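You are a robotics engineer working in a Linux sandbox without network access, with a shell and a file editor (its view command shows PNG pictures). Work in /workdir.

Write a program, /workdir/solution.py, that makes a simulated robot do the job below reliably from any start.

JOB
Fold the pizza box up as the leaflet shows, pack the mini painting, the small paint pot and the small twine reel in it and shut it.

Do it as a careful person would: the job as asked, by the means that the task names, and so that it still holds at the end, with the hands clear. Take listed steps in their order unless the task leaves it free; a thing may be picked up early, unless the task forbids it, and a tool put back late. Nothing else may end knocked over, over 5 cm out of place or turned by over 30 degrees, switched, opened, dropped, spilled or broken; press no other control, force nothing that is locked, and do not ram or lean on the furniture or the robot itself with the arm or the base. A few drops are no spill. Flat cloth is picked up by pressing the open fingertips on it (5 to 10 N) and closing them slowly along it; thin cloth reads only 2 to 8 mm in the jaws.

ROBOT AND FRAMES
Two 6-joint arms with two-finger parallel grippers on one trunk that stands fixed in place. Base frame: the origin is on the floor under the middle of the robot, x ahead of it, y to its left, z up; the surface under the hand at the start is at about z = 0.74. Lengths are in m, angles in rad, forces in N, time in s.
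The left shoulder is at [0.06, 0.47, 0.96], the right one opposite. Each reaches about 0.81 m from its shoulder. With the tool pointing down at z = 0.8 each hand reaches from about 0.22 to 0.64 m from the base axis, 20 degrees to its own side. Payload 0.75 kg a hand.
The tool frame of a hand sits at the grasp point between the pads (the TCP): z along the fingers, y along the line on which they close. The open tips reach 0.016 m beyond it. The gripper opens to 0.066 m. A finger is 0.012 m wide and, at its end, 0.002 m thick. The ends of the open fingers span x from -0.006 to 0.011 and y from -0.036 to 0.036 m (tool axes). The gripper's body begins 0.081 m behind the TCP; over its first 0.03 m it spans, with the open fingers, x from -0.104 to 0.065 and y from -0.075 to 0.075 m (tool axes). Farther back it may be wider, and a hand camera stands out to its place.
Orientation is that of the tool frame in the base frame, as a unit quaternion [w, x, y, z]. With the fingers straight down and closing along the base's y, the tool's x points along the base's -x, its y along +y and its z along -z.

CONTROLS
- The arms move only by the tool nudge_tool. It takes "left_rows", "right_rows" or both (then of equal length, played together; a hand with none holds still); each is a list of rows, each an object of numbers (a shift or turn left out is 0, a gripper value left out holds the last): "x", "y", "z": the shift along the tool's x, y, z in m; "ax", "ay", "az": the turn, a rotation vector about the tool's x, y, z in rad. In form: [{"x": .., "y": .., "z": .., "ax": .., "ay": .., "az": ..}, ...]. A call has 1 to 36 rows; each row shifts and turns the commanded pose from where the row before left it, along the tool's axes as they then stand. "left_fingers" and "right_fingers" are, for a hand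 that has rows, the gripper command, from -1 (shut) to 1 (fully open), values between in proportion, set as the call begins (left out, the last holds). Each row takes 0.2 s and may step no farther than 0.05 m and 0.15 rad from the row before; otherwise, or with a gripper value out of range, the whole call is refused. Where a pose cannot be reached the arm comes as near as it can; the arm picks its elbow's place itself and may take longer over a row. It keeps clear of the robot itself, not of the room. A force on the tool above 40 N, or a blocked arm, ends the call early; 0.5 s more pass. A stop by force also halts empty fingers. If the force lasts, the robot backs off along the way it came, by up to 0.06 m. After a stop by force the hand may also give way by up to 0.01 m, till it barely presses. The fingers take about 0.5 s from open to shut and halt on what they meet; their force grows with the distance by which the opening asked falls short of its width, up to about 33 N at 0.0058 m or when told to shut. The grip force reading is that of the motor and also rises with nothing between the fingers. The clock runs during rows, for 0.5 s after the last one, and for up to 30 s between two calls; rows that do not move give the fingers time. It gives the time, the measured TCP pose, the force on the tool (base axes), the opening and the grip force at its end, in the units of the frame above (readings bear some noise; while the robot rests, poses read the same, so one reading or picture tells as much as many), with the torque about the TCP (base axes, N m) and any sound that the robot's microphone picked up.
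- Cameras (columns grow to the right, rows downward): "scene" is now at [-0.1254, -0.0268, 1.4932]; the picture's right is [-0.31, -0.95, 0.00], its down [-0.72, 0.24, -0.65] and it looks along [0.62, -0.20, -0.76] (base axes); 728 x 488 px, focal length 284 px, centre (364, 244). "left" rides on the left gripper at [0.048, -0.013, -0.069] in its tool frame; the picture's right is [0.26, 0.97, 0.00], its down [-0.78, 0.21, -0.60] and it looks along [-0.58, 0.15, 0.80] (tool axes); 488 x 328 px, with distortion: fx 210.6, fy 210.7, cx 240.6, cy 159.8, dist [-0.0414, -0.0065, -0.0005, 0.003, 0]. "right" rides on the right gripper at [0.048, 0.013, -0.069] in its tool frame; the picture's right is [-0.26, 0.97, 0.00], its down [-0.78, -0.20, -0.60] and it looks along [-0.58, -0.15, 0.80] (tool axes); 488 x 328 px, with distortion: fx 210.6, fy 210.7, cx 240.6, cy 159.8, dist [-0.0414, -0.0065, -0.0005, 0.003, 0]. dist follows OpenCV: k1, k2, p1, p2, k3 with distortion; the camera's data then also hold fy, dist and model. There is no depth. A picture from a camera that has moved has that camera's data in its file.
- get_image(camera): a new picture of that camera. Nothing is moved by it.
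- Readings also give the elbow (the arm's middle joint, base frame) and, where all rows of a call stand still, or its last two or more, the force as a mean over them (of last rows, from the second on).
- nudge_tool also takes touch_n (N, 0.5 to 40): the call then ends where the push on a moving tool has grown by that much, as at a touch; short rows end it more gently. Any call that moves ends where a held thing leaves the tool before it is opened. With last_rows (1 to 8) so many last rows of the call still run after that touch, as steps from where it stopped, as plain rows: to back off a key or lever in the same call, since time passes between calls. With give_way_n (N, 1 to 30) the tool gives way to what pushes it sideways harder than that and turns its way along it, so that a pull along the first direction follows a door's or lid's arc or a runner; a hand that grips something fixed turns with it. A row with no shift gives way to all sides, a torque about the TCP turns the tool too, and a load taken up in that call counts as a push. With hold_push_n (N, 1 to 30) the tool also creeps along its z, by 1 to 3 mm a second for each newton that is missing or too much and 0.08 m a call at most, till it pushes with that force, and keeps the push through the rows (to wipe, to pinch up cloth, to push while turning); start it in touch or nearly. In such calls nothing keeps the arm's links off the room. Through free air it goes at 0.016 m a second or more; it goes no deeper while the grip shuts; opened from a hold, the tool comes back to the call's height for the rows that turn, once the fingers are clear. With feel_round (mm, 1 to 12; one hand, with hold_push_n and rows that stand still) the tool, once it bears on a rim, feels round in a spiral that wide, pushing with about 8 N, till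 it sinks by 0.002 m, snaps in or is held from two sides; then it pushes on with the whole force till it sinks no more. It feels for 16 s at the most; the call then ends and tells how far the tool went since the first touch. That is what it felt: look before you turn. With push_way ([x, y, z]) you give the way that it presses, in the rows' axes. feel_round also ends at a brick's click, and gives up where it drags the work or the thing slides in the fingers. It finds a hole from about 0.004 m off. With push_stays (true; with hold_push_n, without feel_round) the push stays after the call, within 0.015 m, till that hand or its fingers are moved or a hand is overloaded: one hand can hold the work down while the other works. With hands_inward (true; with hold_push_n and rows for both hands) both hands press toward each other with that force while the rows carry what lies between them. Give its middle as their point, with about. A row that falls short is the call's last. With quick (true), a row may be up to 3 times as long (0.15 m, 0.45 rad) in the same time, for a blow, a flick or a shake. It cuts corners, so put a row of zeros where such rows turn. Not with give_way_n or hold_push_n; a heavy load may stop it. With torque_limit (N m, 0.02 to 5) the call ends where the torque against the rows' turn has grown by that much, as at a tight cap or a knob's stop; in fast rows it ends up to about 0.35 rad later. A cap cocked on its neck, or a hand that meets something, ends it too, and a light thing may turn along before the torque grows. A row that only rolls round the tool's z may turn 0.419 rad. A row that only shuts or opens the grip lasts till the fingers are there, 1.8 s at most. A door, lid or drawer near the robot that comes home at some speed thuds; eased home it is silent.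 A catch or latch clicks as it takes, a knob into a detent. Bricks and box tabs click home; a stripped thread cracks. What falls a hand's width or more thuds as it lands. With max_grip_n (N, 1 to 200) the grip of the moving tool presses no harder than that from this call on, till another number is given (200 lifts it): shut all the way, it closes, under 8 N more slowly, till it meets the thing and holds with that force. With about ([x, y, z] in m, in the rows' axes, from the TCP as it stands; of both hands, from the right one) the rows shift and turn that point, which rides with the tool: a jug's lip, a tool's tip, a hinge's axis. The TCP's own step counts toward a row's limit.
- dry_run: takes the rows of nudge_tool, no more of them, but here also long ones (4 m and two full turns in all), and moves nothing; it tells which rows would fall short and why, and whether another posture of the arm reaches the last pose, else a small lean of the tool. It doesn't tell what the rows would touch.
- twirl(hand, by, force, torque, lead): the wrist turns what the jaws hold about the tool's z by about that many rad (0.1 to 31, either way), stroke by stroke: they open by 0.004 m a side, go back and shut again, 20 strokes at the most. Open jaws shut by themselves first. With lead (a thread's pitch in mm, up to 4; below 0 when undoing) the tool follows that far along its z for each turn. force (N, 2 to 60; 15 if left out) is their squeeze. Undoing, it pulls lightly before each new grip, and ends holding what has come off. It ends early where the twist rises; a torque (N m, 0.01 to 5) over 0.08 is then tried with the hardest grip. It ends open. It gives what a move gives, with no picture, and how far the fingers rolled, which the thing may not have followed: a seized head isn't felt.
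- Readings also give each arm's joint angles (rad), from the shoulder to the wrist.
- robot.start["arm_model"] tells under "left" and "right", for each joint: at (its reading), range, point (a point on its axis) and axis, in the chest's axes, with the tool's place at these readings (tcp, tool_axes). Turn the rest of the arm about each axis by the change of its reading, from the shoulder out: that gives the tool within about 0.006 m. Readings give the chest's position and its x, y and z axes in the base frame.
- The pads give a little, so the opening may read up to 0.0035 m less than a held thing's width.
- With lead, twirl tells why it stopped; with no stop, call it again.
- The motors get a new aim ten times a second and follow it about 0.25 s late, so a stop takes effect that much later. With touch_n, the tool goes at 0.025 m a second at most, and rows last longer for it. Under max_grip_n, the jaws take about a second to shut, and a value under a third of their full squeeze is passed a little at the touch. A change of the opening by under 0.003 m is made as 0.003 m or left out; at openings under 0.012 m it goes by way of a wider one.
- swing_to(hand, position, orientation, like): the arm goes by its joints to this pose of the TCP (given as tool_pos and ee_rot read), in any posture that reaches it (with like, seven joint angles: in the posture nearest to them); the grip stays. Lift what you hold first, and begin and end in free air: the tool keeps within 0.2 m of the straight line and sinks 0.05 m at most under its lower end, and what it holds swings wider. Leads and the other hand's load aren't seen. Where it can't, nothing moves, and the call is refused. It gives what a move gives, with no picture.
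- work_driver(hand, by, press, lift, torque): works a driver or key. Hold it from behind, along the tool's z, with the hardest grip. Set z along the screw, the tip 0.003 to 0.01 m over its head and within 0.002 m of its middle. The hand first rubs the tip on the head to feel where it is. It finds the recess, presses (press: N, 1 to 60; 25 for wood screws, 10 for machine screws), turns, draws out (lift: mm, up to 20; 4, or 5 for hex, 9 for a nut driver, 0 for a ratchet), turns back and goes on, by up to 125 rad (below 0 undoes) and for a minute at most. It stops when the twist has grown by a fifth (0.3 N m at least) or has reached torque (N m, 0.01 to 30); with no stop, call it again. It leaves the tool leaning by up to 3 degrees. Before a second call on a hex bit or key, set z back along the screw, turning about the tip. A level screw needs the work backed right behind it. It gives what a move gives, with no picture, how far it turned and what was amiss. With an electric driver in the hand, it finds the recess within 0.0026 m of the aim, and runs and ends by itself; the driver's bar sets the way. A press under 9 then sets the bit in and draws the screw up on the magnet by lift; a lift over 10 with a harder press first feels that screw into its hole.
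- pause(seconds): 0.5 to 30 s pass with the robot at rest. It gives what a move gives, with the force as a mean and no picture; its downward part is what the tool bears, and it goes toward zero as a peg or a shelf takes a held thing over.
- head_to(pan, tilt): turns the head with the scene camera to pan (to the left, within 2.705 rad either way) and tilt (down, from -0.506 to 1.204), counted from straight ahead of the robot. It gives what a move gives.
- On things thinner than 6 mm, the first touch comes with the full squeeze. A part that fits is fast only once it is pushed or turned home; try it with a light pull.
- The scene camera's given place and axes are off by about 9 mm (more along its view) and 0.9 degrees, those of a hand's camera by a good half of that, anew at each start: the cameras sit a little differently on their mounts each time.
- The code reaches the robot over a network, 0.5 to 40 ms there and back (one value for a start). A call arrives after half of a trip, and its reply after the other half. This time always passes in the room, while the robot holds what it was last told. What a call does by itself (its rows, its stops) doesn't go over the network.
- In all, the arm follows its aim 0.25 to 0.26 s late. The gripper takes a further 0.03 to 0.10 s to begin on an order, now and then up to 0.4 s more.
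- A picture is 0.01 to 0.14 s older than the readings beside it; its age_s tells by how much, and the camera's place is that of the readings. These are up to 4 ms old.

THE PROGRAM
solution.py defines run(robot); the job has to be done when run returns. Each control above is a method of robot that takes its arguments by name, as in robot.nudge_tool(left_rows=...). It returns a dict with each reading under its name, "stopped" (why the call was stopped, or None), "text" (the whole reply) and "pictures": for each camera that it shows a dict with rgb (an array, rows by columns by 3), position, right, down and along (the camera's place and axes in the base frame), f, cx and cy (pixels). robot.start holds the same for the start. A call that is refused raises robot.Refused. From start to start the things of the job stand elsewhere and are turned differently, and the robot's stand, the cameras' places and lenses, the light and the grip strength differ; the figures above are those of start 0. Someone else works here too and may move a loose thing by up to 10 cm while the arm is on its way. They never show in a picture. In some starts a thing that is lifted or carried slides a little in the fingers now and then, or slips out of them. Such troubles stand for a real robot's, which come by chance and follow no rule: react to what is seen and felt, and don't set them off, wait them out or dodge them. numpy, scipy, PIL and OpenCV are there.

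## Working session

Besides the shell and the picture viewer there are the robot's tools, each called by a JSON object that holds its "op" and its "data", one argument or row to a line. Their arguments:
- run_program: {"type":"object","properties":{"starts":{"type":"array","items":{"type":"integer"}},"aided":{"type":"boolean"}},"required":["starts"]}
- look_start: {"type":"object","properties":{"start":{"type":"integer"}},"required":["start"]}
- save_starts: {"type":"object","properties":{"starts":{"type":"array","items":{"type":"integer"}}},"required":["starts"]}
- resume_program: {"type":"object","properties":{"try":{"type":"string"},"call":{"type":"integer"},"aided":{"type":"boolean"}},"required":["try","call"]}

Start 0 reads:
time: 0.0
left_tool_pos: [0.3472, 0.0589, 0.9834]
left_ee_rot: [-0.005, 0.002, 1.0, 0.008]
left_contact_force: [-0.6, 0.2, 0.3]
left_ft_torque: [-0.02, -0.02, -0.03]
left_width: 0.066
left_grip_force: 0.0
left_joint angles: [0.962, 0.539, 0.0, 1.042, 0.0, 1.578, 0.956]
left_elbow: [0.177, 0.302, 1.1869]
right_tool_pos: [0.3084, -0.1723, 1.0652]
right_ee_rot: [-0.005, -0.002, 1.0, -0.004]
right_contact_force: [-0.5, 0.0, -0.1]
right_ft_torque: [-0.01, 0.04, 0.01]
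right_width: 0.066
right_grip_force: 0.0
right_joint angles: [0.874, 0.105, 0.0, 1.424, 0.002, 1.627, 0.869]
right_elbow: [0.1182, -0.4009, 1.2519]
chest position: [0.0, -0.0001, 0.9601]
chest axes: [[1.0, 0.0004, 0.0], [-0.0004, 1.0, 0.0], [0.0, 0.0, 1.0]]
head pan, tilt: [-0.318, 0.862]
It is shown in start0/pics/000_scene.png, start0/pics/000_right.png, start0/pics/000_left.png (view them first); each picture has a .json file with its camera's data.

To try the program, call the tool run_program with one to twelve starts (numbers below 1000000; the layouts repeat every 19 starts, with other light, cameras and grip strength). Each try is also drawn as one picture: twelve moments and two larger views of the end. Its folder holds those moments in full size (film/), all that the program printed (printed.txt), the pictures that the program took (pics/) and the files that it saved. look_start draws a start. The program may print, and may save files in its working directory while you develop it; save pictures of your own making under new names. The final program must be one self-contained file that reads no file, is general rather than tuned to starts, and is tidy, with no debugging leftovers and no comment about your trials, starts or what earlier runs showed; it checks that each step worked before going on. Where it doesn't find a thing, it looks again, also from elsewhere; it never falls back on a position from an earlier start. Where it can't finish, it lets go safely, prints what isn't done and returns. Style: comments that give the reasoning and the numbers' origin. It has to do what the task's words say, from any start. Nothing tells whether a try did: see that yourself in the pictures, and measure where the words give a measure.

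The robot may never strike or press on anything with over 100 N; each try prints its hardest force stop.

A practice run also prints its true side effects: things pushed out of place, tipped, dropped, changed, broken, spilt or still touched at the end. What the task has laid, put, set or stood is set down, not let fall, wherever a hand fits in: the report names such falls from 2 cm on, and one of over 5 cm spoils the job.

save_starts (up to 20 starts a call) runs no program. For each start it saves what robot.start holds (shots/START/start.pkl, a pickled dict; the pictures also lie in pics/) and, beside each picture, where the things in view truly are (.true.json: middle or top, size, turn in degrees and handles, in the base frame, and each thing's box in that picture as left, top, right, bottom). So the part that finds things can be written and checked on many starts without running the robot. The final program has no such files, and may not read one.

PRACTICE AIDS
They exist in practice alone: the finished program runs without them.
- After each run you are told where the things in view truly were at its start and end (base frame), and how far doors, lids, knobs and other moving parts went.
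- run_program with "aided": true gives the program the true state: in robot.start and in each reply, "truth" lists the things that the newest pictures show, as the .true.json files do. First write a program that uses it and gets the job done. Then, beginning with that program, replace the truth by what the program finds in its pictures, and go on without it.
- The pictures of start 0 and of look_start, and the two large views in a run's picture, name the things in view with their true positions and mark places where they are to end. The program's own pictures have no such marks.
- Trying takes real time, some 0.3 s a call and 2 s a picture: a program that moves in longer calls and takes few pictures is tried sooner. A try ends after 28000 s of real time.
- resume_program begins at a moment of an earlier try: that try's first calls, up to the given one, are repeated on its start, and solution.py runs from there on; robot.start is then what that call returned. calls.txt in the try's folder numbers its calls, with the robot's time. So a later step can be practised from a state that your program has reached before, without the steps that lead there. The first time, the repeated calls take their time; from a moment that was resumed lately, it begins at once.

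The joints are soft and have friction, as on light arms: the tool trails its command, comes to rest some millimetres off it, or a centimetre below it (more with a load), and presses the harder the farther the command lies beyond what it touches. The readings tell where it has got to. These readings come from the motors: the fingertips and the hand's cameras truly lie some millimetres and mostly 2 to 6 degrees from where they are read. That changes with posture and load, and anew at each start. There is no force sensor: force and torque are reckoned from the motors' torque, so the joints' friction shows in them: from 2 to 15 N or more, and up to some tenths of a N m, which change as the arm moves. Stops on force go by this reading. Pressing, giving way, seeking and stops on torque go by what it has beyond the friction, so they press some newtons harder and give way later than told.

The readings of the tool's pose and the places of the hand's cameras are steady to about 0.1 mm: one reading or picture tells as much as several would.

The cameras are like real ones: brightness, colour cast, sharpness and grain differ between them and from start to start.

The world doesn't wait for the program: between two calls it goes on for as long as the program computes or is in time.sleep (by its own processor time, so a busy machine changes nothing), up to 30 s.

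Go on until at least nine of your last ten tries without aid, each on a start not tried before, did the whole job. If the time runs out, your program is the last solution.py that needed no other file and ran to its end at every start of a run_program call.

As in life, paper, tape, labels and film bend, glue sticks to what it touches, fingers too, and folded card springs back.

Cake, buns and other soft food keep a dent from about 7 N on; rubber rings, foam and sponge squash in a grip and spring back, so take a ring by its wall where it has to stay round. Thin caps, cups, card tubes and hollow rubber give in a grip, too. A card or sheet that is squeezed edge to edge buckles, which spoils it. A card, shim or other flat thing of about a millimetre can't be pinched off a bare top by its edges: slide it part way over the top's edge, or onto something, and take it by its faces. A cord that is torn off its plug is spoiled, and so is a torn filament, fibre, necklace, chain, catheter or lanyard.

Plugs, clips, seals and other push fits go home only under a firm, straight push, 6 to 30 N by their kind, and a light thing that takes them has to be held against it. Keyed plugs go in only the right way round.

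```bash
cd /workdir; ls -laR . | head -100; nproc; free -g; python3 -c "import numpy, scipy, cv2, PIL; print(numpy.__version__, scipy.__version__, cv2.__version__, PIL.__version__)"; pip list 2>/dev/null
```

```text
.:
total 16
drwxr-xr-x  4 agent agent 4096 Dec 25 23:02 .
drwxr-xr-x 22 root  root  4096 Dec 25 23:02 ..
drwxr-xr-x  2 agent agent 4096 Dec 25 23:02 pics
drwxr-xr-x  3 agent agent 4096 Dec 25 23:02 start0

./pics:
total 8
drwxr-xr-x 2 agent agent 4096 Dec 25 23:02 .
drwxr-xr-x 4 agent agent 4096 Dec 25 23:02 ..

./start0:
total 12
drwxr-xr-x 3 agent agent 4096 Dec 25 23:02 .
drwxr-xr-x 4 agent agent 4096 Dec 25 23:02 ..
drwxr-xr-x 2 agent agent 4096 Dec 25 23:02 pics

./start0/pics:
total 948
drwxr-xr-x 2 agent agent   4096 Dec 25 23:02 .
drwxr-xr-x 3 agent agent   4096 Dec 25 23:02 ..
-rw-r--r-- 1 agent agent    277 Jan  1  1970 000_left.json
-rw-r--r-- 1 agent agent 220202 Jan  1  1970 000_left.png
-rw-r--r-- 1 agent agent    278 Jan  1  1970 000_right.json
-rw-r--r-- 1 agent agent 223312 Jan  1  1970 000_right.png
-rw-r--r-- 1 agent agent    201 Jan  1  1970 000_scene.json
-rw-r--r-- 1 agent agent 499996 Jan  1  1970 000_scene.png
2
               total        used        free      shared  buff/cache   available
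Mem:               3           0           3           0           0           3
Swap:              0           0           0
2.3.5 1.16.1 4.12.0 12.3.0
```

View /workdir/start0/pics/000_scene.png

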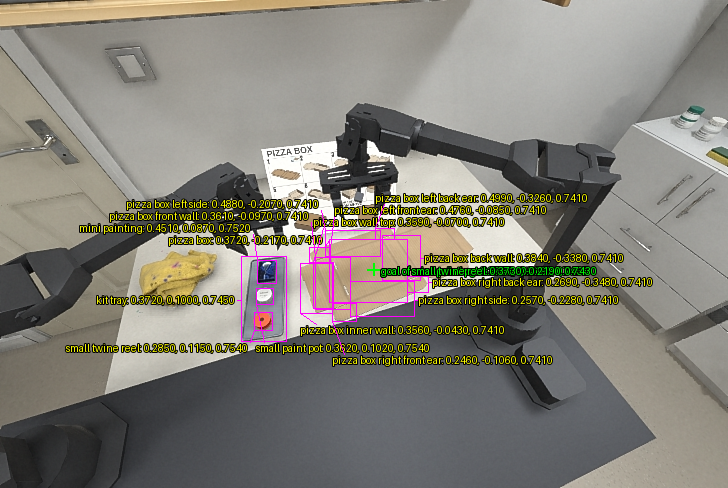

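View /workdir/start0/pics/000_right.png

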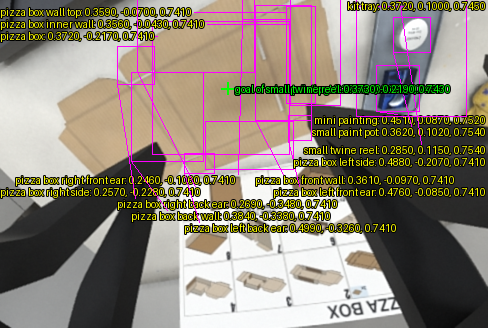

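View /workdir/start0/pics/000_left.png

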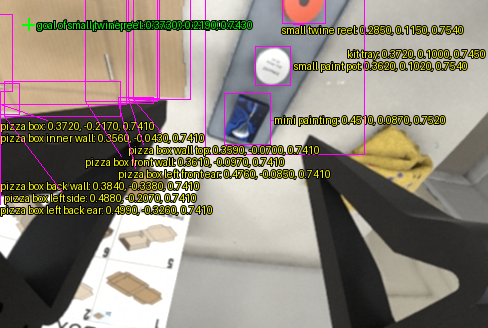

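{"op": "save_starts", "data": {
  "starts": [0,1,2,3,4,5,6,7,8,9,10,11,12,13,14,15,16,17,18]
}}

```text
shots/0: start.pkl, pics/000_scene.true.json, pics/000_right.true.json, pics/000_left.true.json
shots/1: start.pkl, pics/000_scene.true.json, pics/000_right.true.json, pics/000_left.true.json
shots/2: start.pkl, pics/000_scene.true.json, pics/000_right.true.json, pics/000_left.true.json
shots/3: start.pkl, pics/000_scene.true.json, pics/000_right.true.json, pics/000_left.true.json
shots/4: start.pkl, pics/000_scene.true.json, pics/000_right.true.json, pics/000_left.true.json
shots/5: start.pkl, pics/000_scene.true.json, pics/000_right.true.json, pics/000_left.true.json
shots/6: start.pkl, pics/000_scene.true.json, pics/000_right.true.json, pics/000_left.true.json
shots/7: start.pkl, pics/000_scene.true.json, pics/000_right.true.json, pics/000_left.true.json
shots/8: start.pkl, pics/000_scene.true.json, pics/000_right.true.json, pics/000_left.true.json
shots/9: start.pkl, pics/000_scene.true.json, pics/000_right.true.json, pics/000_left.true.json
shots/10: start.pkl, pics/000_scene.true.json, pics/000_right.true.json, pics/000_left.true.json
shots/11: start.pkl, pics/000_scene.true.json, pics/000_right.true.json, pics/000_left.true.json
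shots/12: start.pkl, pics/000_scene.true.json, pics/000_right.true.json, pics/000_left.true.json
shots/13: start.pkl, pics/000_scene.true.json, pics/000_right.true.json, pics/000_left.true.json
shots/14: start.pkl, pics/000_scene.true.json, pics/000_right.true.json, pics/000_left.true.json
shots/15: start.pkl, pics/000_scene.true.json, pics/000_right.true.json, pics/000_left.true.json
shots/16: start.pkl, pics/000_scene.true.json, pics/000_right.true.json, pics/000_left.true.json
shots/17: start.pkl, pics/000_scene.true.json, pics/000_right.true.json, pics/000_left.true.json
shots/18: start.pkl, pics/000_scene.true.json, pics/000_right.true.json, pics/000_left.true.json
```

```bash
cd /workdir; cat start0/pics/*.json; ls -R shots | head -40
```

```text
{"position": [0.2993, 0.0444, 1.0538], "right": [-0.2525, 0.9674, 0.0175], "down": [0.7823, 0.1934, 0.5922], "along": [0.5696, 0.1633, -0.8056], "f": 210.6, "cx": 240.6, "cy": 159.8, "fy": 210.7, "dist": [-0.0414, -0.0065, -0.0005, 0.003, 0], "model": "radial", "age_s": 0.112}{"position": [0.2616, -0.1595, 1.1339], "right": [0.2517, 0.9678, -0.0108], "down": [0.782, -0.1968, 0.5914], "along": [0.5702, -0.1573, -0.8063], "f": 210.6, "cx": 240.6, "cy": 159.8, "fy": 210.7, "dist": [-0.0414, -0.0065, -0.0005, 0.003, 0], "model": "radial", "age_s": 0.11}{"position": [-0.1254, -0.0268, 1.4932], "right": [-0.3113, -0.9503, 0.0], "down": [-0.7214, 0.2364, -0.6509], "along": [0.6185, -0.2026, -0.7592], "f": 283.6, "cx": 364.0, "cy": 244.0, "age_s": 0.123}shots:
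0
1
10
11
12
13
14
15
16
17
18
2
3
4
5
6
7
8
9

shots/0:
pics
start.pkl

shots/0/pics:
000_left.json
000_left.png
000_left.true.json
000_right.json
000_right.png
000_right.true.json
000_scene.json
000_scene.png
000_scene.true.json

shots/1:
pics
start.pkl
```

```bash
cd /workdir; cat shots/0/pics/000_scene.true.json; echo; python3 -c "
import pickle
d=pickle.load(open('shots/0/start.pkl','rb'))
for k,v in d.items():
    if k=='pictures':
        for c,p in v.items(): print(c,{a:(b if a!='rgb' else b.shape) for a,b in p.items()})
    else: print(k,':',v)
"
```

```text
{"time_s": 0.0, "things": [{"name": "pizza box", "centre": [0.372, -0.217, 0.741], "size": [0.183, 0.193, 0.003], "yaw": -175.0, "tilt": 0, "foot_top_z": [0.74, 0.743], "box": [329, 239, 407, 302]}, {"name": "mini painting", "centre": [0.451, 0.087, 0.752], "size": [0.05, 0.07, 0.017], "yaw": -99.0, "tilt": 0, "foot_top_z": [0.744, 0.761], "box": [257, 260, 276, 283]}, {"name": "pizza box inside", "top": [0.373, -0.219, 0.743], "size": [0.156, 0.156], "yaw": -175.0}, {"name": "small paint pot", "centre": [0.362, 0.102, 0.754], "size": [0.045, 0.045, 0.021], "yaw": -99.0, "tilt": 0, "foot_top_z": [0.744, 0.765], "box": [256, 288, 273, 304]}, {"name": "small twine reel", "centre": [0.285, 0.115, 0.754], "size": [0.044, 0.044, 0.02], "yaw": -99.0, "tilt": 0, "foot_top_z": [0.744, 0.764], "box": [254, 312, 272, 330]}, {"name": "kit tray", "centre": [0.372, 0.1, 0.745], "size": [0.11, 0.27, 0.011], "yaw": -99.0, "tilt": 0, "foot_top_z": [0.74, 0.751], "box": [241, 256, 286, 341]}, {"name": "pizza box inner wall", "centre": [0.356, -0.043, 0.741], "handles": [[0.355, -0.027, 0.741]], "moves": "turns", "axis": [1.0, 0.09, 0.0], "pivot": [0.358, -0.067, 0.741], "now": 0.0, "shut_open": [90.0, 0.0], "box": [300, 263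, 332, 313]}, {"name": "pizza box wall top", "centre": [0.359, -0.07, 0.741], "moves": "turns", "axis": [1.0, 0.09, 0.0], "pivot": [0.359, -0.073, 0.741], "now": -0.0, "shut_open": [90.0, 0.0], "box": [313, 262, 333, 308]}, {"name": "pizza box front wall", "centre": [0.361, -0.097, 0.741], "moves": "turns", "axis": [1.0, 0.09, 0.0], "pivot": [0.363, -0.121, 0.741], "now": -0.0, "shut_open": [90.0, 0.0], "box": [315, 257, 350, 309]}, {"name": "pizza box right front ear", "centre": [0.246, -0.106, 0.741], "handles": [[0.248, -0.083, 0.741]], "moves": "turns", "axis": [1.0, 0.09, 0.0], "pivot": [0.248, -0.135, 0.741], "now": -0.0, "shut_open": [90.0, 0.0], "box": [332, 303, 356, 321]}, {"name": "pizza box left front ear", "centre": [0.476, -0.085, 0.741], "handles": [[0.464, -0.063, 0.741]], "moves": "turns", "axis": [1.0, 0.09, 0.0], "pivot": [0.479, -0.114, 0.741], "now": -0.0, "shut_open": [90.0, 0.0], "box": [309, 247, 330, 262]}, {"name": "pizza box right side", "centre": [0.257, -0.228, 0.741], "moves": "turns", "axis": [-0.09, 1.0, 0.0], "pivot": [0.281, -0.226, 0.741], "now": 0.0, "shut_open": [90.0, 0.0], "box": [350, 281, 414, 316]}, {"name": "pizza box right back ear", "centre": [0.269, -0.348, 0.741], "handles": [[0.275, -0.368, 0.741]], "moves": "turns", "axis": [-1.0, -0.09, 0.0], "pivot": [0.265, -0.321, 0.741], "now": 0.0, "shut_open": [90.0, 0.0], "box": [407, 276, 428, 292]}, {"name": "pizza box back wall", "centre": [0.384, -0.338, 0.741], "moves": "turns", "axis": [-1.0, -0.09, 0.0], "pivot": [0.381, -0.313, 0.741], "now": -0.0, "shut_open": [90.0, 0.0], "box": [382, 235, 420, 280]}, {"name": "pizza box left side", "centre": [0.488, -0.207, 0.741], "moves": "turns", "axis": [0.09, -1.0, 0.0], "pivot": [0.464, -0.209, 0.741], "now": 0.0, "shut_open": [90.0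, 0.0], "box": [325, 230, 380, 256]}, {"name": "pizza box left back ear", "centre": [0.499, -0.326, 0.741], "handles": [[0.491, -0.348, 0.741]], "moves": "turns", "axis": [-1.0, -0.09, 0.0], "pivot": [0.497, -0.299, 0.741], "now": 0.0, "shut_open": [90.0, 0.0], "box": [375, 228, 394, 239]}]}
stopped : None
text : time: 0.0
left_tool_pos: [0.3472, 0.0589, 0.9834]
left_ee_rot: [-0.005, 0.002, 1.0, 0.008]
left_contact_force: [-0.6, 0.2, 0.3]
left_ft_torque: [-0.02, -0.02, -0.03]
left_width: 0.066
left_grip_force: 0.0
left_joint angles: [0.962, 0.539, 0.0, 1.042, 0.0, 1.578, 0.956]
left_elbow: [0.177, 0.302, 1.1869]
right_tool_pos: [0.3084, -0.1723, 1.0652]
right_ee_rot: [-0.005, -0.002, 1.0, -0.004]
right_contact_force: [-0.5, 0.0, -0.1]
right_ft_torque: [-0.01, 0.04, 0.01]
right_width: 0.066
right_grip_force: 0.0
right_joint angles: [0.874, 0.105, 0.0, 1.424, 0.002, 1.627, 0.869]
right_elbow: [0.1182, -0.4009, 1.2519]
chest position: [0.0, -0.0001, 0.9601]
chest axes: [[1.0, 0.0004, 0.0], [-0.0004, 1.0, 0.0], [0.0, 0.0, 1.0]]
head pan, tilt: [-0.318, 0.862]
time : 0.0
left_tool_pos : [0.3472, 0.0589, 0.9834]
left_ee_rot : [-0.005, 0.002, 1.0, 0.008]
left_contact_force : [-0.6, 0.2, 0.3]
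left_ft_torque : [-0.02, -0.02, -0.03]
left_width : 0.066
left_grip_force : 0.0
left_joint angles : [0.962, 0.539, 0.0, 1.042, 0.0, 1.578, 0.956]
left_elbow : [0.177, 0.302, 1.1869]
right_tool_pos : [0.3084, -0.1723, 1.0652]
right_ee_rot : [-0.005, -0.002, 1.0, -0.004]
right_contact_force : [-0.5, 0.0, -0.1]
right_ft_torque : [-0.01, 0.04, 0.01]
right_width : 0.066
right_grip_force : 0.0
right_joint angles : [0.874, 0.105, 0.0, 1.424, 0.002, 1.627, 0.869]
right_elbow : [0.1182, -0.4009, 1.2519]
chest position : [0.0, -0.0001, 0.9601]
chest axes : [[1.0, 0.0004, 0.0], [-0.0004, 1.0, 0.0], [0.0, 0.0, 1.0]]
head pan, tilt : [-0.318, 0.862]
scene {'position': array([-0.1254, -0.0268,  1.4932]), 'right': array([-0.3113, -0.9503,  0.    ]), 'down': array([-0.7214,  0.2364, -0.6509]), 'along': array([ 0.6185, -0.2026, -0.7592]), 'f': 283.6, 'cx': 364.0, 'cy': 244.0, 'age_s': 0.123, 'rgb': (488, 728, 3)}
right {'position': array([ 0.2616, -0.1595,  1.1339]), 'right': array([ 0.2517,  0.9678, -0.0108]), 'down': array([ 0.782 , -0.1968,  0.5914]), 'along': array([ 0.5702, -0.1573, -0.8063]), 'f': 210.6, 'cx': 240.6, 'cy': 159.8, 'fy': 210.7, 'dist': array([-0.0414, -0.0065, -0.0005,  0.003 ,  0.    ]), 'model': 'radial', 'age_s': 0.11, 'rgb': (328, 488, 3)}
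left {'position': array([0.2993, 0.0444, 1.0538]), 'right': array([-0.2525,  0.9674,  0.0175]), 'down': array([0.7823, 0.1934, 0.5922]), 'along': array([ 0.5696,  0.1633, -0.8056]), 'f': 210.6, 'cx': 240.6, 'cy': 159.8, 'fy': 210.7, 'dist': array([-0.0414, -0.0065, -0.0005,  0.003 ,  0.    ]), 'model': 'radial', 'age_s': 0.112, 'rgb': (328, 488, 3)}
arm_model : {'left': {'at': [0.96098, 0.54018, 0.0, 1.04214, 0.0007, 1.5783, 0.95644], 'range': [[-3.05433, 3.05433], [-1.81514, 1.22173], [0.0, 0.0], [0.03491, 3.10669], [-3.05433, 3.05433], [-1.8326, 2.19911], [-3.05433, 3.05433]], 'point': [[0.06, 0.47, -0.0481], [0.06, 0.47, 0.0], [0.06, 0.47, 0.0], [0.1776, 0.3017, 0.2267], [0.2921, 0.1377, 0.2244], [0.3494, 0.0558, 0.2232], [0.3482, 0.0573, 0.1185]], 'axis': [[0.0, 0.0, -1.0], [0.8198, 0.5727, 0.0], [0.0, 0.0, 0.0], [0.8198, 0.5727, 0.0], [-0.5727, 0.8197, 0.0115], [0.8197, 0.5727, -0.0008], [0.0115, -0.0151, 0.9998]], 'slides': [False, False, False, False, False, False, False], 'tcp': [0.3472, 0.0588, 0.0235], 'tool_axes': [[-0.9999, 0.0037, 0.0107], [0.0039, 0.9999, 0.015], [-0.0107, 0.0151, -0.9998]]}, 'right': {'at': [0.87424, 0.10455, 0.0, 1.42367, 0.00209, 1.62717, 0.86987], 'range': [[-3.05433, 3.05433], [-1.81514, 1.22173], [0.0, 0.0], [0.03491, 3.10669], [-3.05433, 3.05433], [-1.8326, 2.19911], [-3.05433, 3.05433]], 'point': [[0.06, -0.47, -0.048], [0.06, -0.47, 0.0], [0.06, -0.47, 0.0], [0.1181, -0.4006, 0.2921], [0.2463, -0.2473, 0.3007], [0.3104, -0.1706, 0.3049], [0.3093, -0.1716, 0.2002]], 'axis': [[0.0, 0.0, 1.0], [-0.7671, 0.6415, 0.0], [0.0, 0.0, 0.0], [-0.7671, 0.6415, 0.0], [0.6409, 0.7664, 0.0425], [-0.7672, 0.6415, 0.002], [-0.0104, -0.0093, -0.9999]], 'slides': [False, False, False, False, False, False, False], 'tcp': [0.3084, -0.1725, 0.1052], 'tool_axes':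 [[-0.9999, -0.0037, 0.0096], [-0.0038, 1.0, -0.0092], [-0.0096, -0.0093, -0.9999]]}}
```

```bash
cd /workdir; mkdir -p tmp; python3 -c "
import cv2, numpy as np
im=cv2.imread('shots/0/pics/000_scene.png')
c=im[130:360,120:500]
cv2.imwrite('tmp/a.png',cv2.resize(c,None,fx=4,fy=4,interpolation=cv2.INTER_CUBIC))
ims=[cv2.imread(f'shots/{i}/pics/000_scene.png') for i in range(19)]
ims.append(np.zeros_like(ims[0]))
rows=[np.hstack([cv2.resize(x,None,fx=0.66,fy=0.66,interpolation=cv2.INTER_AREA) for x in ims[r*4:r*4+4]]) for r in range(5)]
cv2.imwrite('tmp/all.png',np.vstack(rows))
"
```

```text
(no output)
```

View /workdir/tmp/a.png

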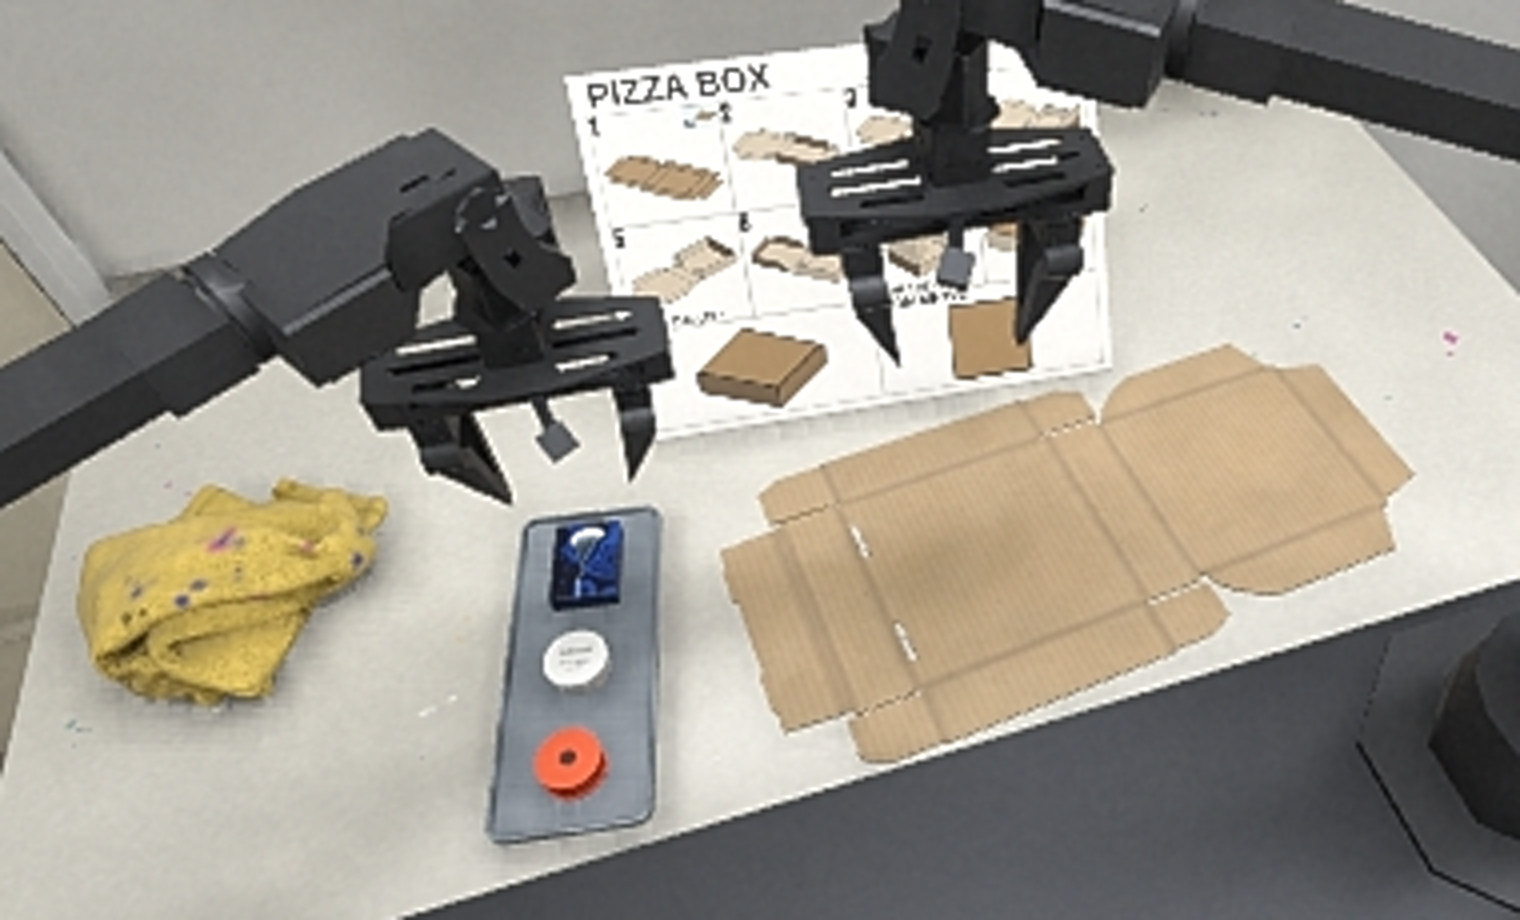

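View /workdir/tmp/all.png

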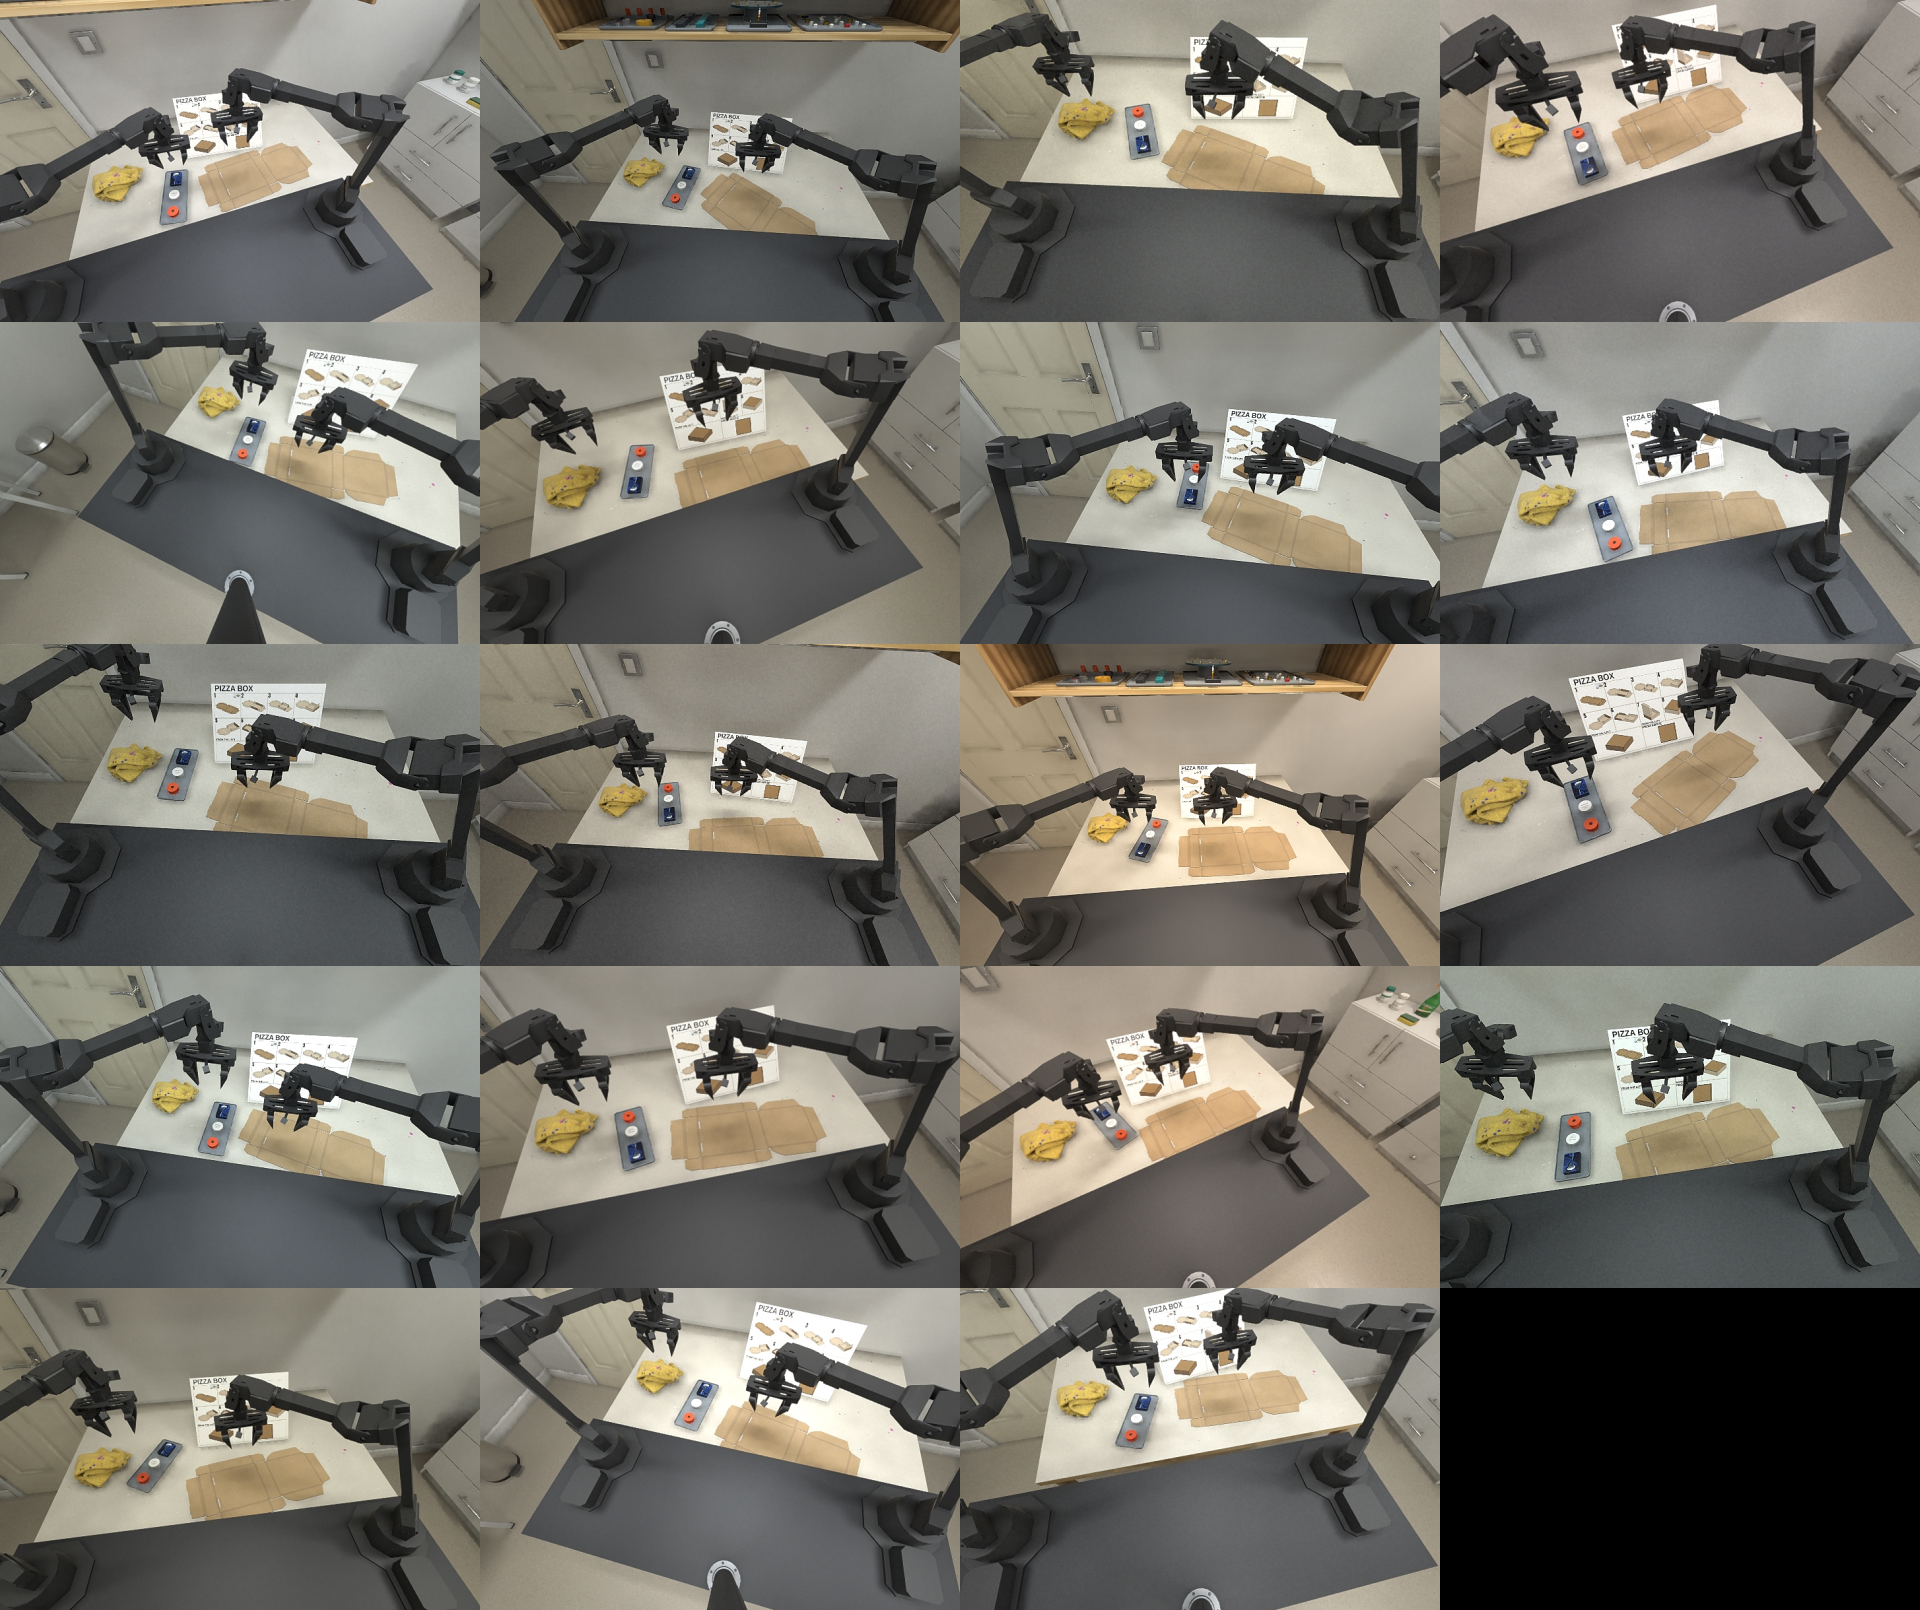

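```bash
cd /workdir; python3 -c "
import json,pickle,numpy as np
names=set()
for i in range(19):
    T={}
    for c in ['left','right','scene']:
        for t in json.load(open(f'shots/{i}/pics/000_{c}.true.json'))['things']: T[t['name']]=t
    names|=set(T)
    d=pickle.load(open(f'shots/{i}/start.pkl','rb'))
    b=T['pizza box']; tr=T.get('kit tray')
    print(i,b['centre'],b['size'],b['yaw'],'tray',tr['centre'],tr['yaw'],'cam',d['pictures']['scene']['position'],d['pictures']['scene']['f'],d['head pan, tilt'],d['chest position'], d['pictures']['scene']['rgb'].shape)
    print('    ',[(n[:9],T[n]['centre'],T[n]['size'],T[n]['yaw']) for n in ['mini painting','small paint pot','small twine reel'] if n in T])
print(names)
"
```

```text
0 [0.372, -0.217, 0.741] [0.183, 0.193, 0.003] -175.0 tray [0.372, 0.1, 0.745] -99.0 cam [-0.1254 -0.0268  1.4932] 283.6 [-0.318, 0.862] [0.0, -0.0001, 0.9601] (488, 728, 3)
     [('mini pain', [0.451, 0.087, 0.752], [0.05, 0.07, 0.017], -99.0), ('small pai', [0.362, 0.102, 0.754], [0.045, 0.045, 0.021], -99.0), ('small twi', [0.285, 0.115, 0.754], [0.044, 0.044, 0.02], -99.0)]
1 [0.348, -0.054, 0.741] [0.183, 0.193, 0.003] 145.0 tray [0.436, 0.253, 0.745] -102.0 cam [-0.1179  0.0078  1.4983] 273.0 [0.087, 0.803] [0.0001, 0.0001, 0.9598] (488, 728, 3)
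     [('mini pain', [0.514, 0.237, 0.752], [0.05, 0.07, 0.017], -102.0), ('small pai', [0.426, 0.255, 0.754], [0.045, 0.045, 0.021], -102.0), ('small twi', [0.35, 0.271, 0.754], [0.044, 0.044, 0.02], -102.0)]
2 [0.33, -0.053, 0.741] [0.183, 0.193, 0.003] 157.0 tray [0.471, 0.261, 0.745] 107.0 cam [-0.1302  0.0024  1.4823] 367.1 [0.031, 0.997] [0.0002, -0.0001, 0.9601] (488, 728, 3)
     [('mini pain', [0.394, 0.238, 0.752], [0.05, 0.07, 0.017], 107.0), ('small pai', [0.48, 0.264, 0.754], [0.045, 0.045, 0.021], 107.0), ('small twi', [0.555, 0.286, 0.754], [0.044, 0.044, 0.02], 107.0)]
3 [0.418, -0.153, 0.741] [0.183, 0.193, 0.003] -171.0 tray [0.411, 0.168, 0.745] 97.0 cam [-0.1394 -0.0245  1.4774] 338.4 [-0.347, 1.063] [0.0001, -0.0, 0.9599] (488, 728, 3)
     [('mini pain', [0.332, 0.159, 0.752], [0.05, 0.07, 0.017], 97.0), ('small pai', [0.421, 0.169, 0.754], [0.045, 0.045, 0.021], 97.0), ('small twi', [0.499, 0.178, 0.754], [0.044, 0.044, 0.02], 97.0)]
4 [0.349, -0.105, 0.741] [0.183, 0.193, 0.003] -168.0 tray [0.361, 0.204, 0.745] -85.0 cam [-0.1484  0.0261  1.4709] 275.3 [0.419, 1.157] [-0.0001, -0.0001, 0.96] (488, 728, 3)
     [('mini pain', [0.441, 0.211, 0.752], [0.05, 0.07, 0.017], -85.0), ('small pai', [0.351, 0.203, 0.754], [0.045, 0.045, 0.021], -85.0), ('small twi', [0.273, 0.196, 0.754], [0.044, 0.044, 0.02], -85.0)]
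5 [0.293, -0.194, 0.741] [0.183, 0.193, 0.003] 177.0 tray [0.457, 0.136, 0.745] 73.0 cam [-0.138  -0.0258  1.4791] 320.1 [-0.358, 1.038] [-0.0001, -0.0002, 0.96] (488, 728, 3)
     [('mini pain', [0.38, 0.159, 0.752], [0.05, 0.07, 0.017], 73.0), ('small pai', [0.466, 0.133, 0.754], [0.045, 0.045, 0.021], 73.0), ('small twi', [0.541, 0.111, 0.754], [0.044, 0.044, 0.02], 73.0)]
6 [0.381, -0.15, 0.741] [0.183, 0.193, 0.003] 161.0 tray [0.55, 0.116, 0.745] 88.0 cam [-0.1194  0.0098  1.4965] 346.9 [0.112, 0.824] [0.0002, 0.0, 0.96] (488, 728, 3)
     [('mini pain', [0.47, 0.118, 0.752], [0.05, 0.07, 0.017], 88.0), ('small pai', [0.56, 0.116, 0.754], [0.045, 0.045, 0.021], 88.0), ('small twi', [0.638, 0.114, 0.754], [0.044, 0.044, 0.02], 88.0)]
7 [0.327, -0.166, 0.741] [0.183, 0.193, 0.003] 173.0 tray [0.365, 0.148, 0.745] -75.0 cam [-0.1218 -0.0174  1.4947] 335.3 [-0.202, 0.845] [-0.0001, 0.0, 0.9601] (488, 728, 3)
     [('mini pain', [0.442, 0.168, 0.752], [0.05, 0.07, 0.017], -75.0), ('small pai', [0.355, 0.145, 0.754], [0.045, 0.045, 0.021], -75.0), ('small twi', [0.28, 0.125, 0.754], [0.044, 0.044, 0.02], -75.0)]
8 [0.309, -0.058, 0.741] [0.183, 0.193, 0.003] 165.0 tray [0.474, 0.292, 0.745] -93.0 cam [-0.1315  0.0044  1.4811] 346.8 [0.059, 1.012] [-0.0002, -0.0001, 0.9599] (488, 728, 3)
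     [('mini pain', [0.554, 0.287, 0.752], [0.05, 0.07, 0.017], -93.0), ('small pai', [0.464, 0.293, 0.754], [0.045, 0.045, 0.021], -93.0), ('small twi', [0.386, 0.297, 0.754], [0.044, 0.044, 0.02], -93.0)]
9 [0.257, -0.065, 0.741] [0.183, 0.193, 0.003] -174.0 tray [0.467, 0.264, 0.745] 104.0 cam [-0.1231  0.0029  1.4907] 288.0 [0.035, 0.892] [0.0001, 0.0001, 0.9601] (488, 728, 3)
     [('mini pain', [0.389, 0.245, 0.752], [0.05, 0.07, 0.017], 104.0), ('small pai', [0.477, 0.266, 0.754], [0.045, 0.045, 0.021], 104.0), ('small twi', [0.552, 0.285, 0.754], [0.044, 0.044, 0.02], 104.0)]
10 [0.386, -0.138, 0.741] [0.183, 0.193, 0.003] 179.0 tray [0.477, 0.21, 0.745] 72.0 cam [-0.1157 -0.0084  1.5021] 274.2 [-0.093, 0.763] [0.0, -0.0001, 0.96] (488, 728, 3)
     [('mini pain', [0.401, 0.235, 0.752], [0.05, 0.07, 0.017], 72.0), ('small pai', [0.487, 0.207, 0.754], [0.045, 0.045, 0.021], 72.0), ('small twi', [0.561, 0.183, 0.754], [0.044, 0.044, 0.02], 72.0)]
11 [0.383, -0.257, 0.741] [0.183, 0.193, 0.003] -153.0 tray [0.428, 0.104, 0.745] -86.0 cam [-0.1343 -0.0282  1.4835] 376.7 [-0.37, 0.981] [-0.0, 0.0001, 0.9601] (488, 728, 3)
     [('mini pain', [0.508, 0.11, 0.752], [0.05, 0.07, 0.017], -86.0), ('small pai', [0.418, 0.103, 0.754], [0.045, 0.045, 0.021], -86.0), ('small twi', [0.34, 0.097, 0.754], [0.044, 0.044, 0.02], -86.0)]
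12 [0.368, -0.109, 0.741] [0.183, 0.193, 0.003] 165.0 tray [0.375, 0.196, 0.745] -92.0 cam [-0.1294  0.0138  1.4844] 320.2 [0.176, 0.969] [-0.0002, -0.0002, 0.96] (488, 728, 3)
     [('mini pain', [0.455, 0.193, 0.752], [0.05, 0.07, 0.017], -92.0), ('small pai', [0.365, 0.197, 0.754], [0.045, 0.045, 0.021], -92.0), ('small twi', [0.288, 0.199, 0.754], [0.044, 0.044, 0.02], -92.0)]
13 [0.385, -0.135, 0.741] [0.183, 0.193, 0.003] 176.0 tray [0.44, 0.198, 0.745] 99.0 cam [-0.1263 -0.0158  1.4885] 368.2 [-0.194, 0.92] [-0.0001, -0.0001, 0.9601] (488, 728, 3)
     [('mini pain', [0.361, 0.185, 0.752], [0.05, 0.07, 0.017], 99.0), ('small pai', [0.45, 0.2, 0.754], [0.045, 0.045, 0.021], 99.0), ('small twi', [0.527, 0.213, 0.754], [0.044, 0.044, 0.02], 99.0)]
14 [0.323, -0.203, 0.741] [0.183, 0.193, 0.003] -179.0 tray [0.488, 0.096, 0.745] -72.0 cam [-0.1385 -0.0344  1.4821] 294.2 [-0.466, 0.998] [-0.0001, -0.0, 0.9599] (488, 728, 3)
     [('mini pain', [0.564, 0.121, 0.752], [0.05, 0.07, 0.017], -72.0), ('small pai', [0.478, 0.093, 0.754], [0.045, 0.045, 0.021], -72.0), ('small twi', [0.404, 0.069, 0.754], [0.044, 0.044, 0.02], -72.0)]
15 [0.299, -0.081, 0.741] [0.183, 0.193, 0.003] -169.0 tray [0.38, 0.267, 0.745] 92.0 cam [-0.1282 -0.0124  1.4855] 378.6 [-0.155, 0.955] [0.0001, -0.0, 0.96] (488, 728, 3)
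     [('mini pain', [0.3, 0.265, 0.752], [0.05, 0.07, 0.017], 92.0), ('small pai', [0.39, 0.268, 0.754], [0.045, 0.045, 0.021], 92.0), ('small twi', [0.468, 0.27, 0.754], [0.044, 0.044, 0.02], 92.0)]Traceback (most recent call last):
  File "<string>", line 11, in <module>
    print(i,b['centre'],b['size'],b['yaw'],'tray',tr['centre'],tr['yaw'],'cam',d['pictures']['scene']['position'],d['pictures']['scene']['f'],d['head pan, tilt'],d['chest position'], d['pictures']['scene']['rgb'].shape)
                                                  ~~^^^^^^^^^^
TypeError: 'NoneType' object is not subscriptable
```

{"op": "look_start", "data": {
  "start": 11
}}

```text
time: 0.0
left_tool_pos: [0.3437, 0.0768, 0.9868]
left_ee_rot: [-0.005, 0.002, 1.0, 0.007]
left_contact_force: [0.8, 0.4, -0.2]
left_ft_torque: [-0.02, -0.03, 0.0]
left_width: 0.066
left_grip_force: 0.1
left_joint angles: [0.946, 0.468, 0.0, 1.15, 0.002, 1.539, 0.941]
left_elbow: [0.1702, 0.3169, 1.2009]
right_tool_pos: [0.3786, -0.3085, 1.0086]
right_ee_rot: [-0.007, -0.001, 1.0, -0.004]
right_contact_force: [-0.5, 0.6, 0.1]
right_ft_torque: [-0.02, -0.04, -0.03]
right_width: 0.066
right_grip_force: 0.1
right_joint angles: [0.469, 0.017, 0.0, 1.723, 0.0, 1.417, 0.466]
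right_elbow: [0.1181, -0.441, 1.2592]
chest position: [-0.0, 0.0001, 0.9601]
chest axes: [[1.0, 0.0, 0.0], [0.0, 1.0, 0.0], [0.0, 0.0, 1.0]]
head pan, tilt: [-0.37, 0.981]
pictures: runs/002_start11/pics/000_scene.png, runs/002_start11/pics/000_right.png, runs/002_start11/pics/000_left.png
```

```bash
cd /workdir; cat > solution.py <<'EOF'
import numpy as np, pickle
from scipy.spatial.transform import Rotation as Rot

def q2R(q): return Rot.from_quat([q[1],q[2],q[3],q[0]]).as_matrix()
DOWN=np.diag([-1.,1,-1])
def run(robot):
    st=robot.start
    cmd={h:(np.array(st[h+'_tool_pos']),q2R(st[h+'_ee_rot'])) for h in ('left','right')}
    def go(h,p,R,**k):
        p0,R0=cmd[h]; p=np.array(p,float)
        rv=Rot.from_matrix(R0.T@R).as_rotvec()
        n=int(max(1,np.ceil(np.linalg.norm(p-p0)/0.04),np.ceil(np.linalg.norm(rv)/0.12)))
        rows=[];Rc=R0
        for i in range(n):
            d=Rc.T@(p-p0)/n
            rows.append(dict(x=d[0],y=d[1],z=d[2],ax=rv[0]/n,ay=rv[1]/n,az=rv[2]/n))
            Rc=Rc@Rot.from_rotvec(rv/n).as_matrix()
        rows=[{a:float(b) for a,b in r.items()} for r in rows]
        r=robot.nudge_tool(**{h+'_rows':rows},**k)
        cmd[h]=(p,R)
        print(h,p,r['text'],list(r.keys()),list(r.get('pictures',{}).keys()))
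        return r
    go('left',[0.35,0.35,1.05],DOWN)
    Ry=lambda a:Rot.from_euler('y',a).as_matrix()
    for (x,y,z,a) in [(0.42,-0.2,0.95,-0.5),(0.5,-0.13,0.93,-0.5),(0.5,-0.26,0.93,-0.5),(0.5,-0.13,0.87,-0.5),(0.5,-0.26,0.87,-0.5)]:
        go('right',[x,y,z],Ry(a)@DOWN)
        r=robot.get_image(camera='right'); print(r['text'])
    go('right',[0.3,-0.55,1.1],DOWN)
    r=robot.get_image(camera='scene')
    print(r)
    print([a for a in dir(robot)])
EOF
```

```text
(no output)
```

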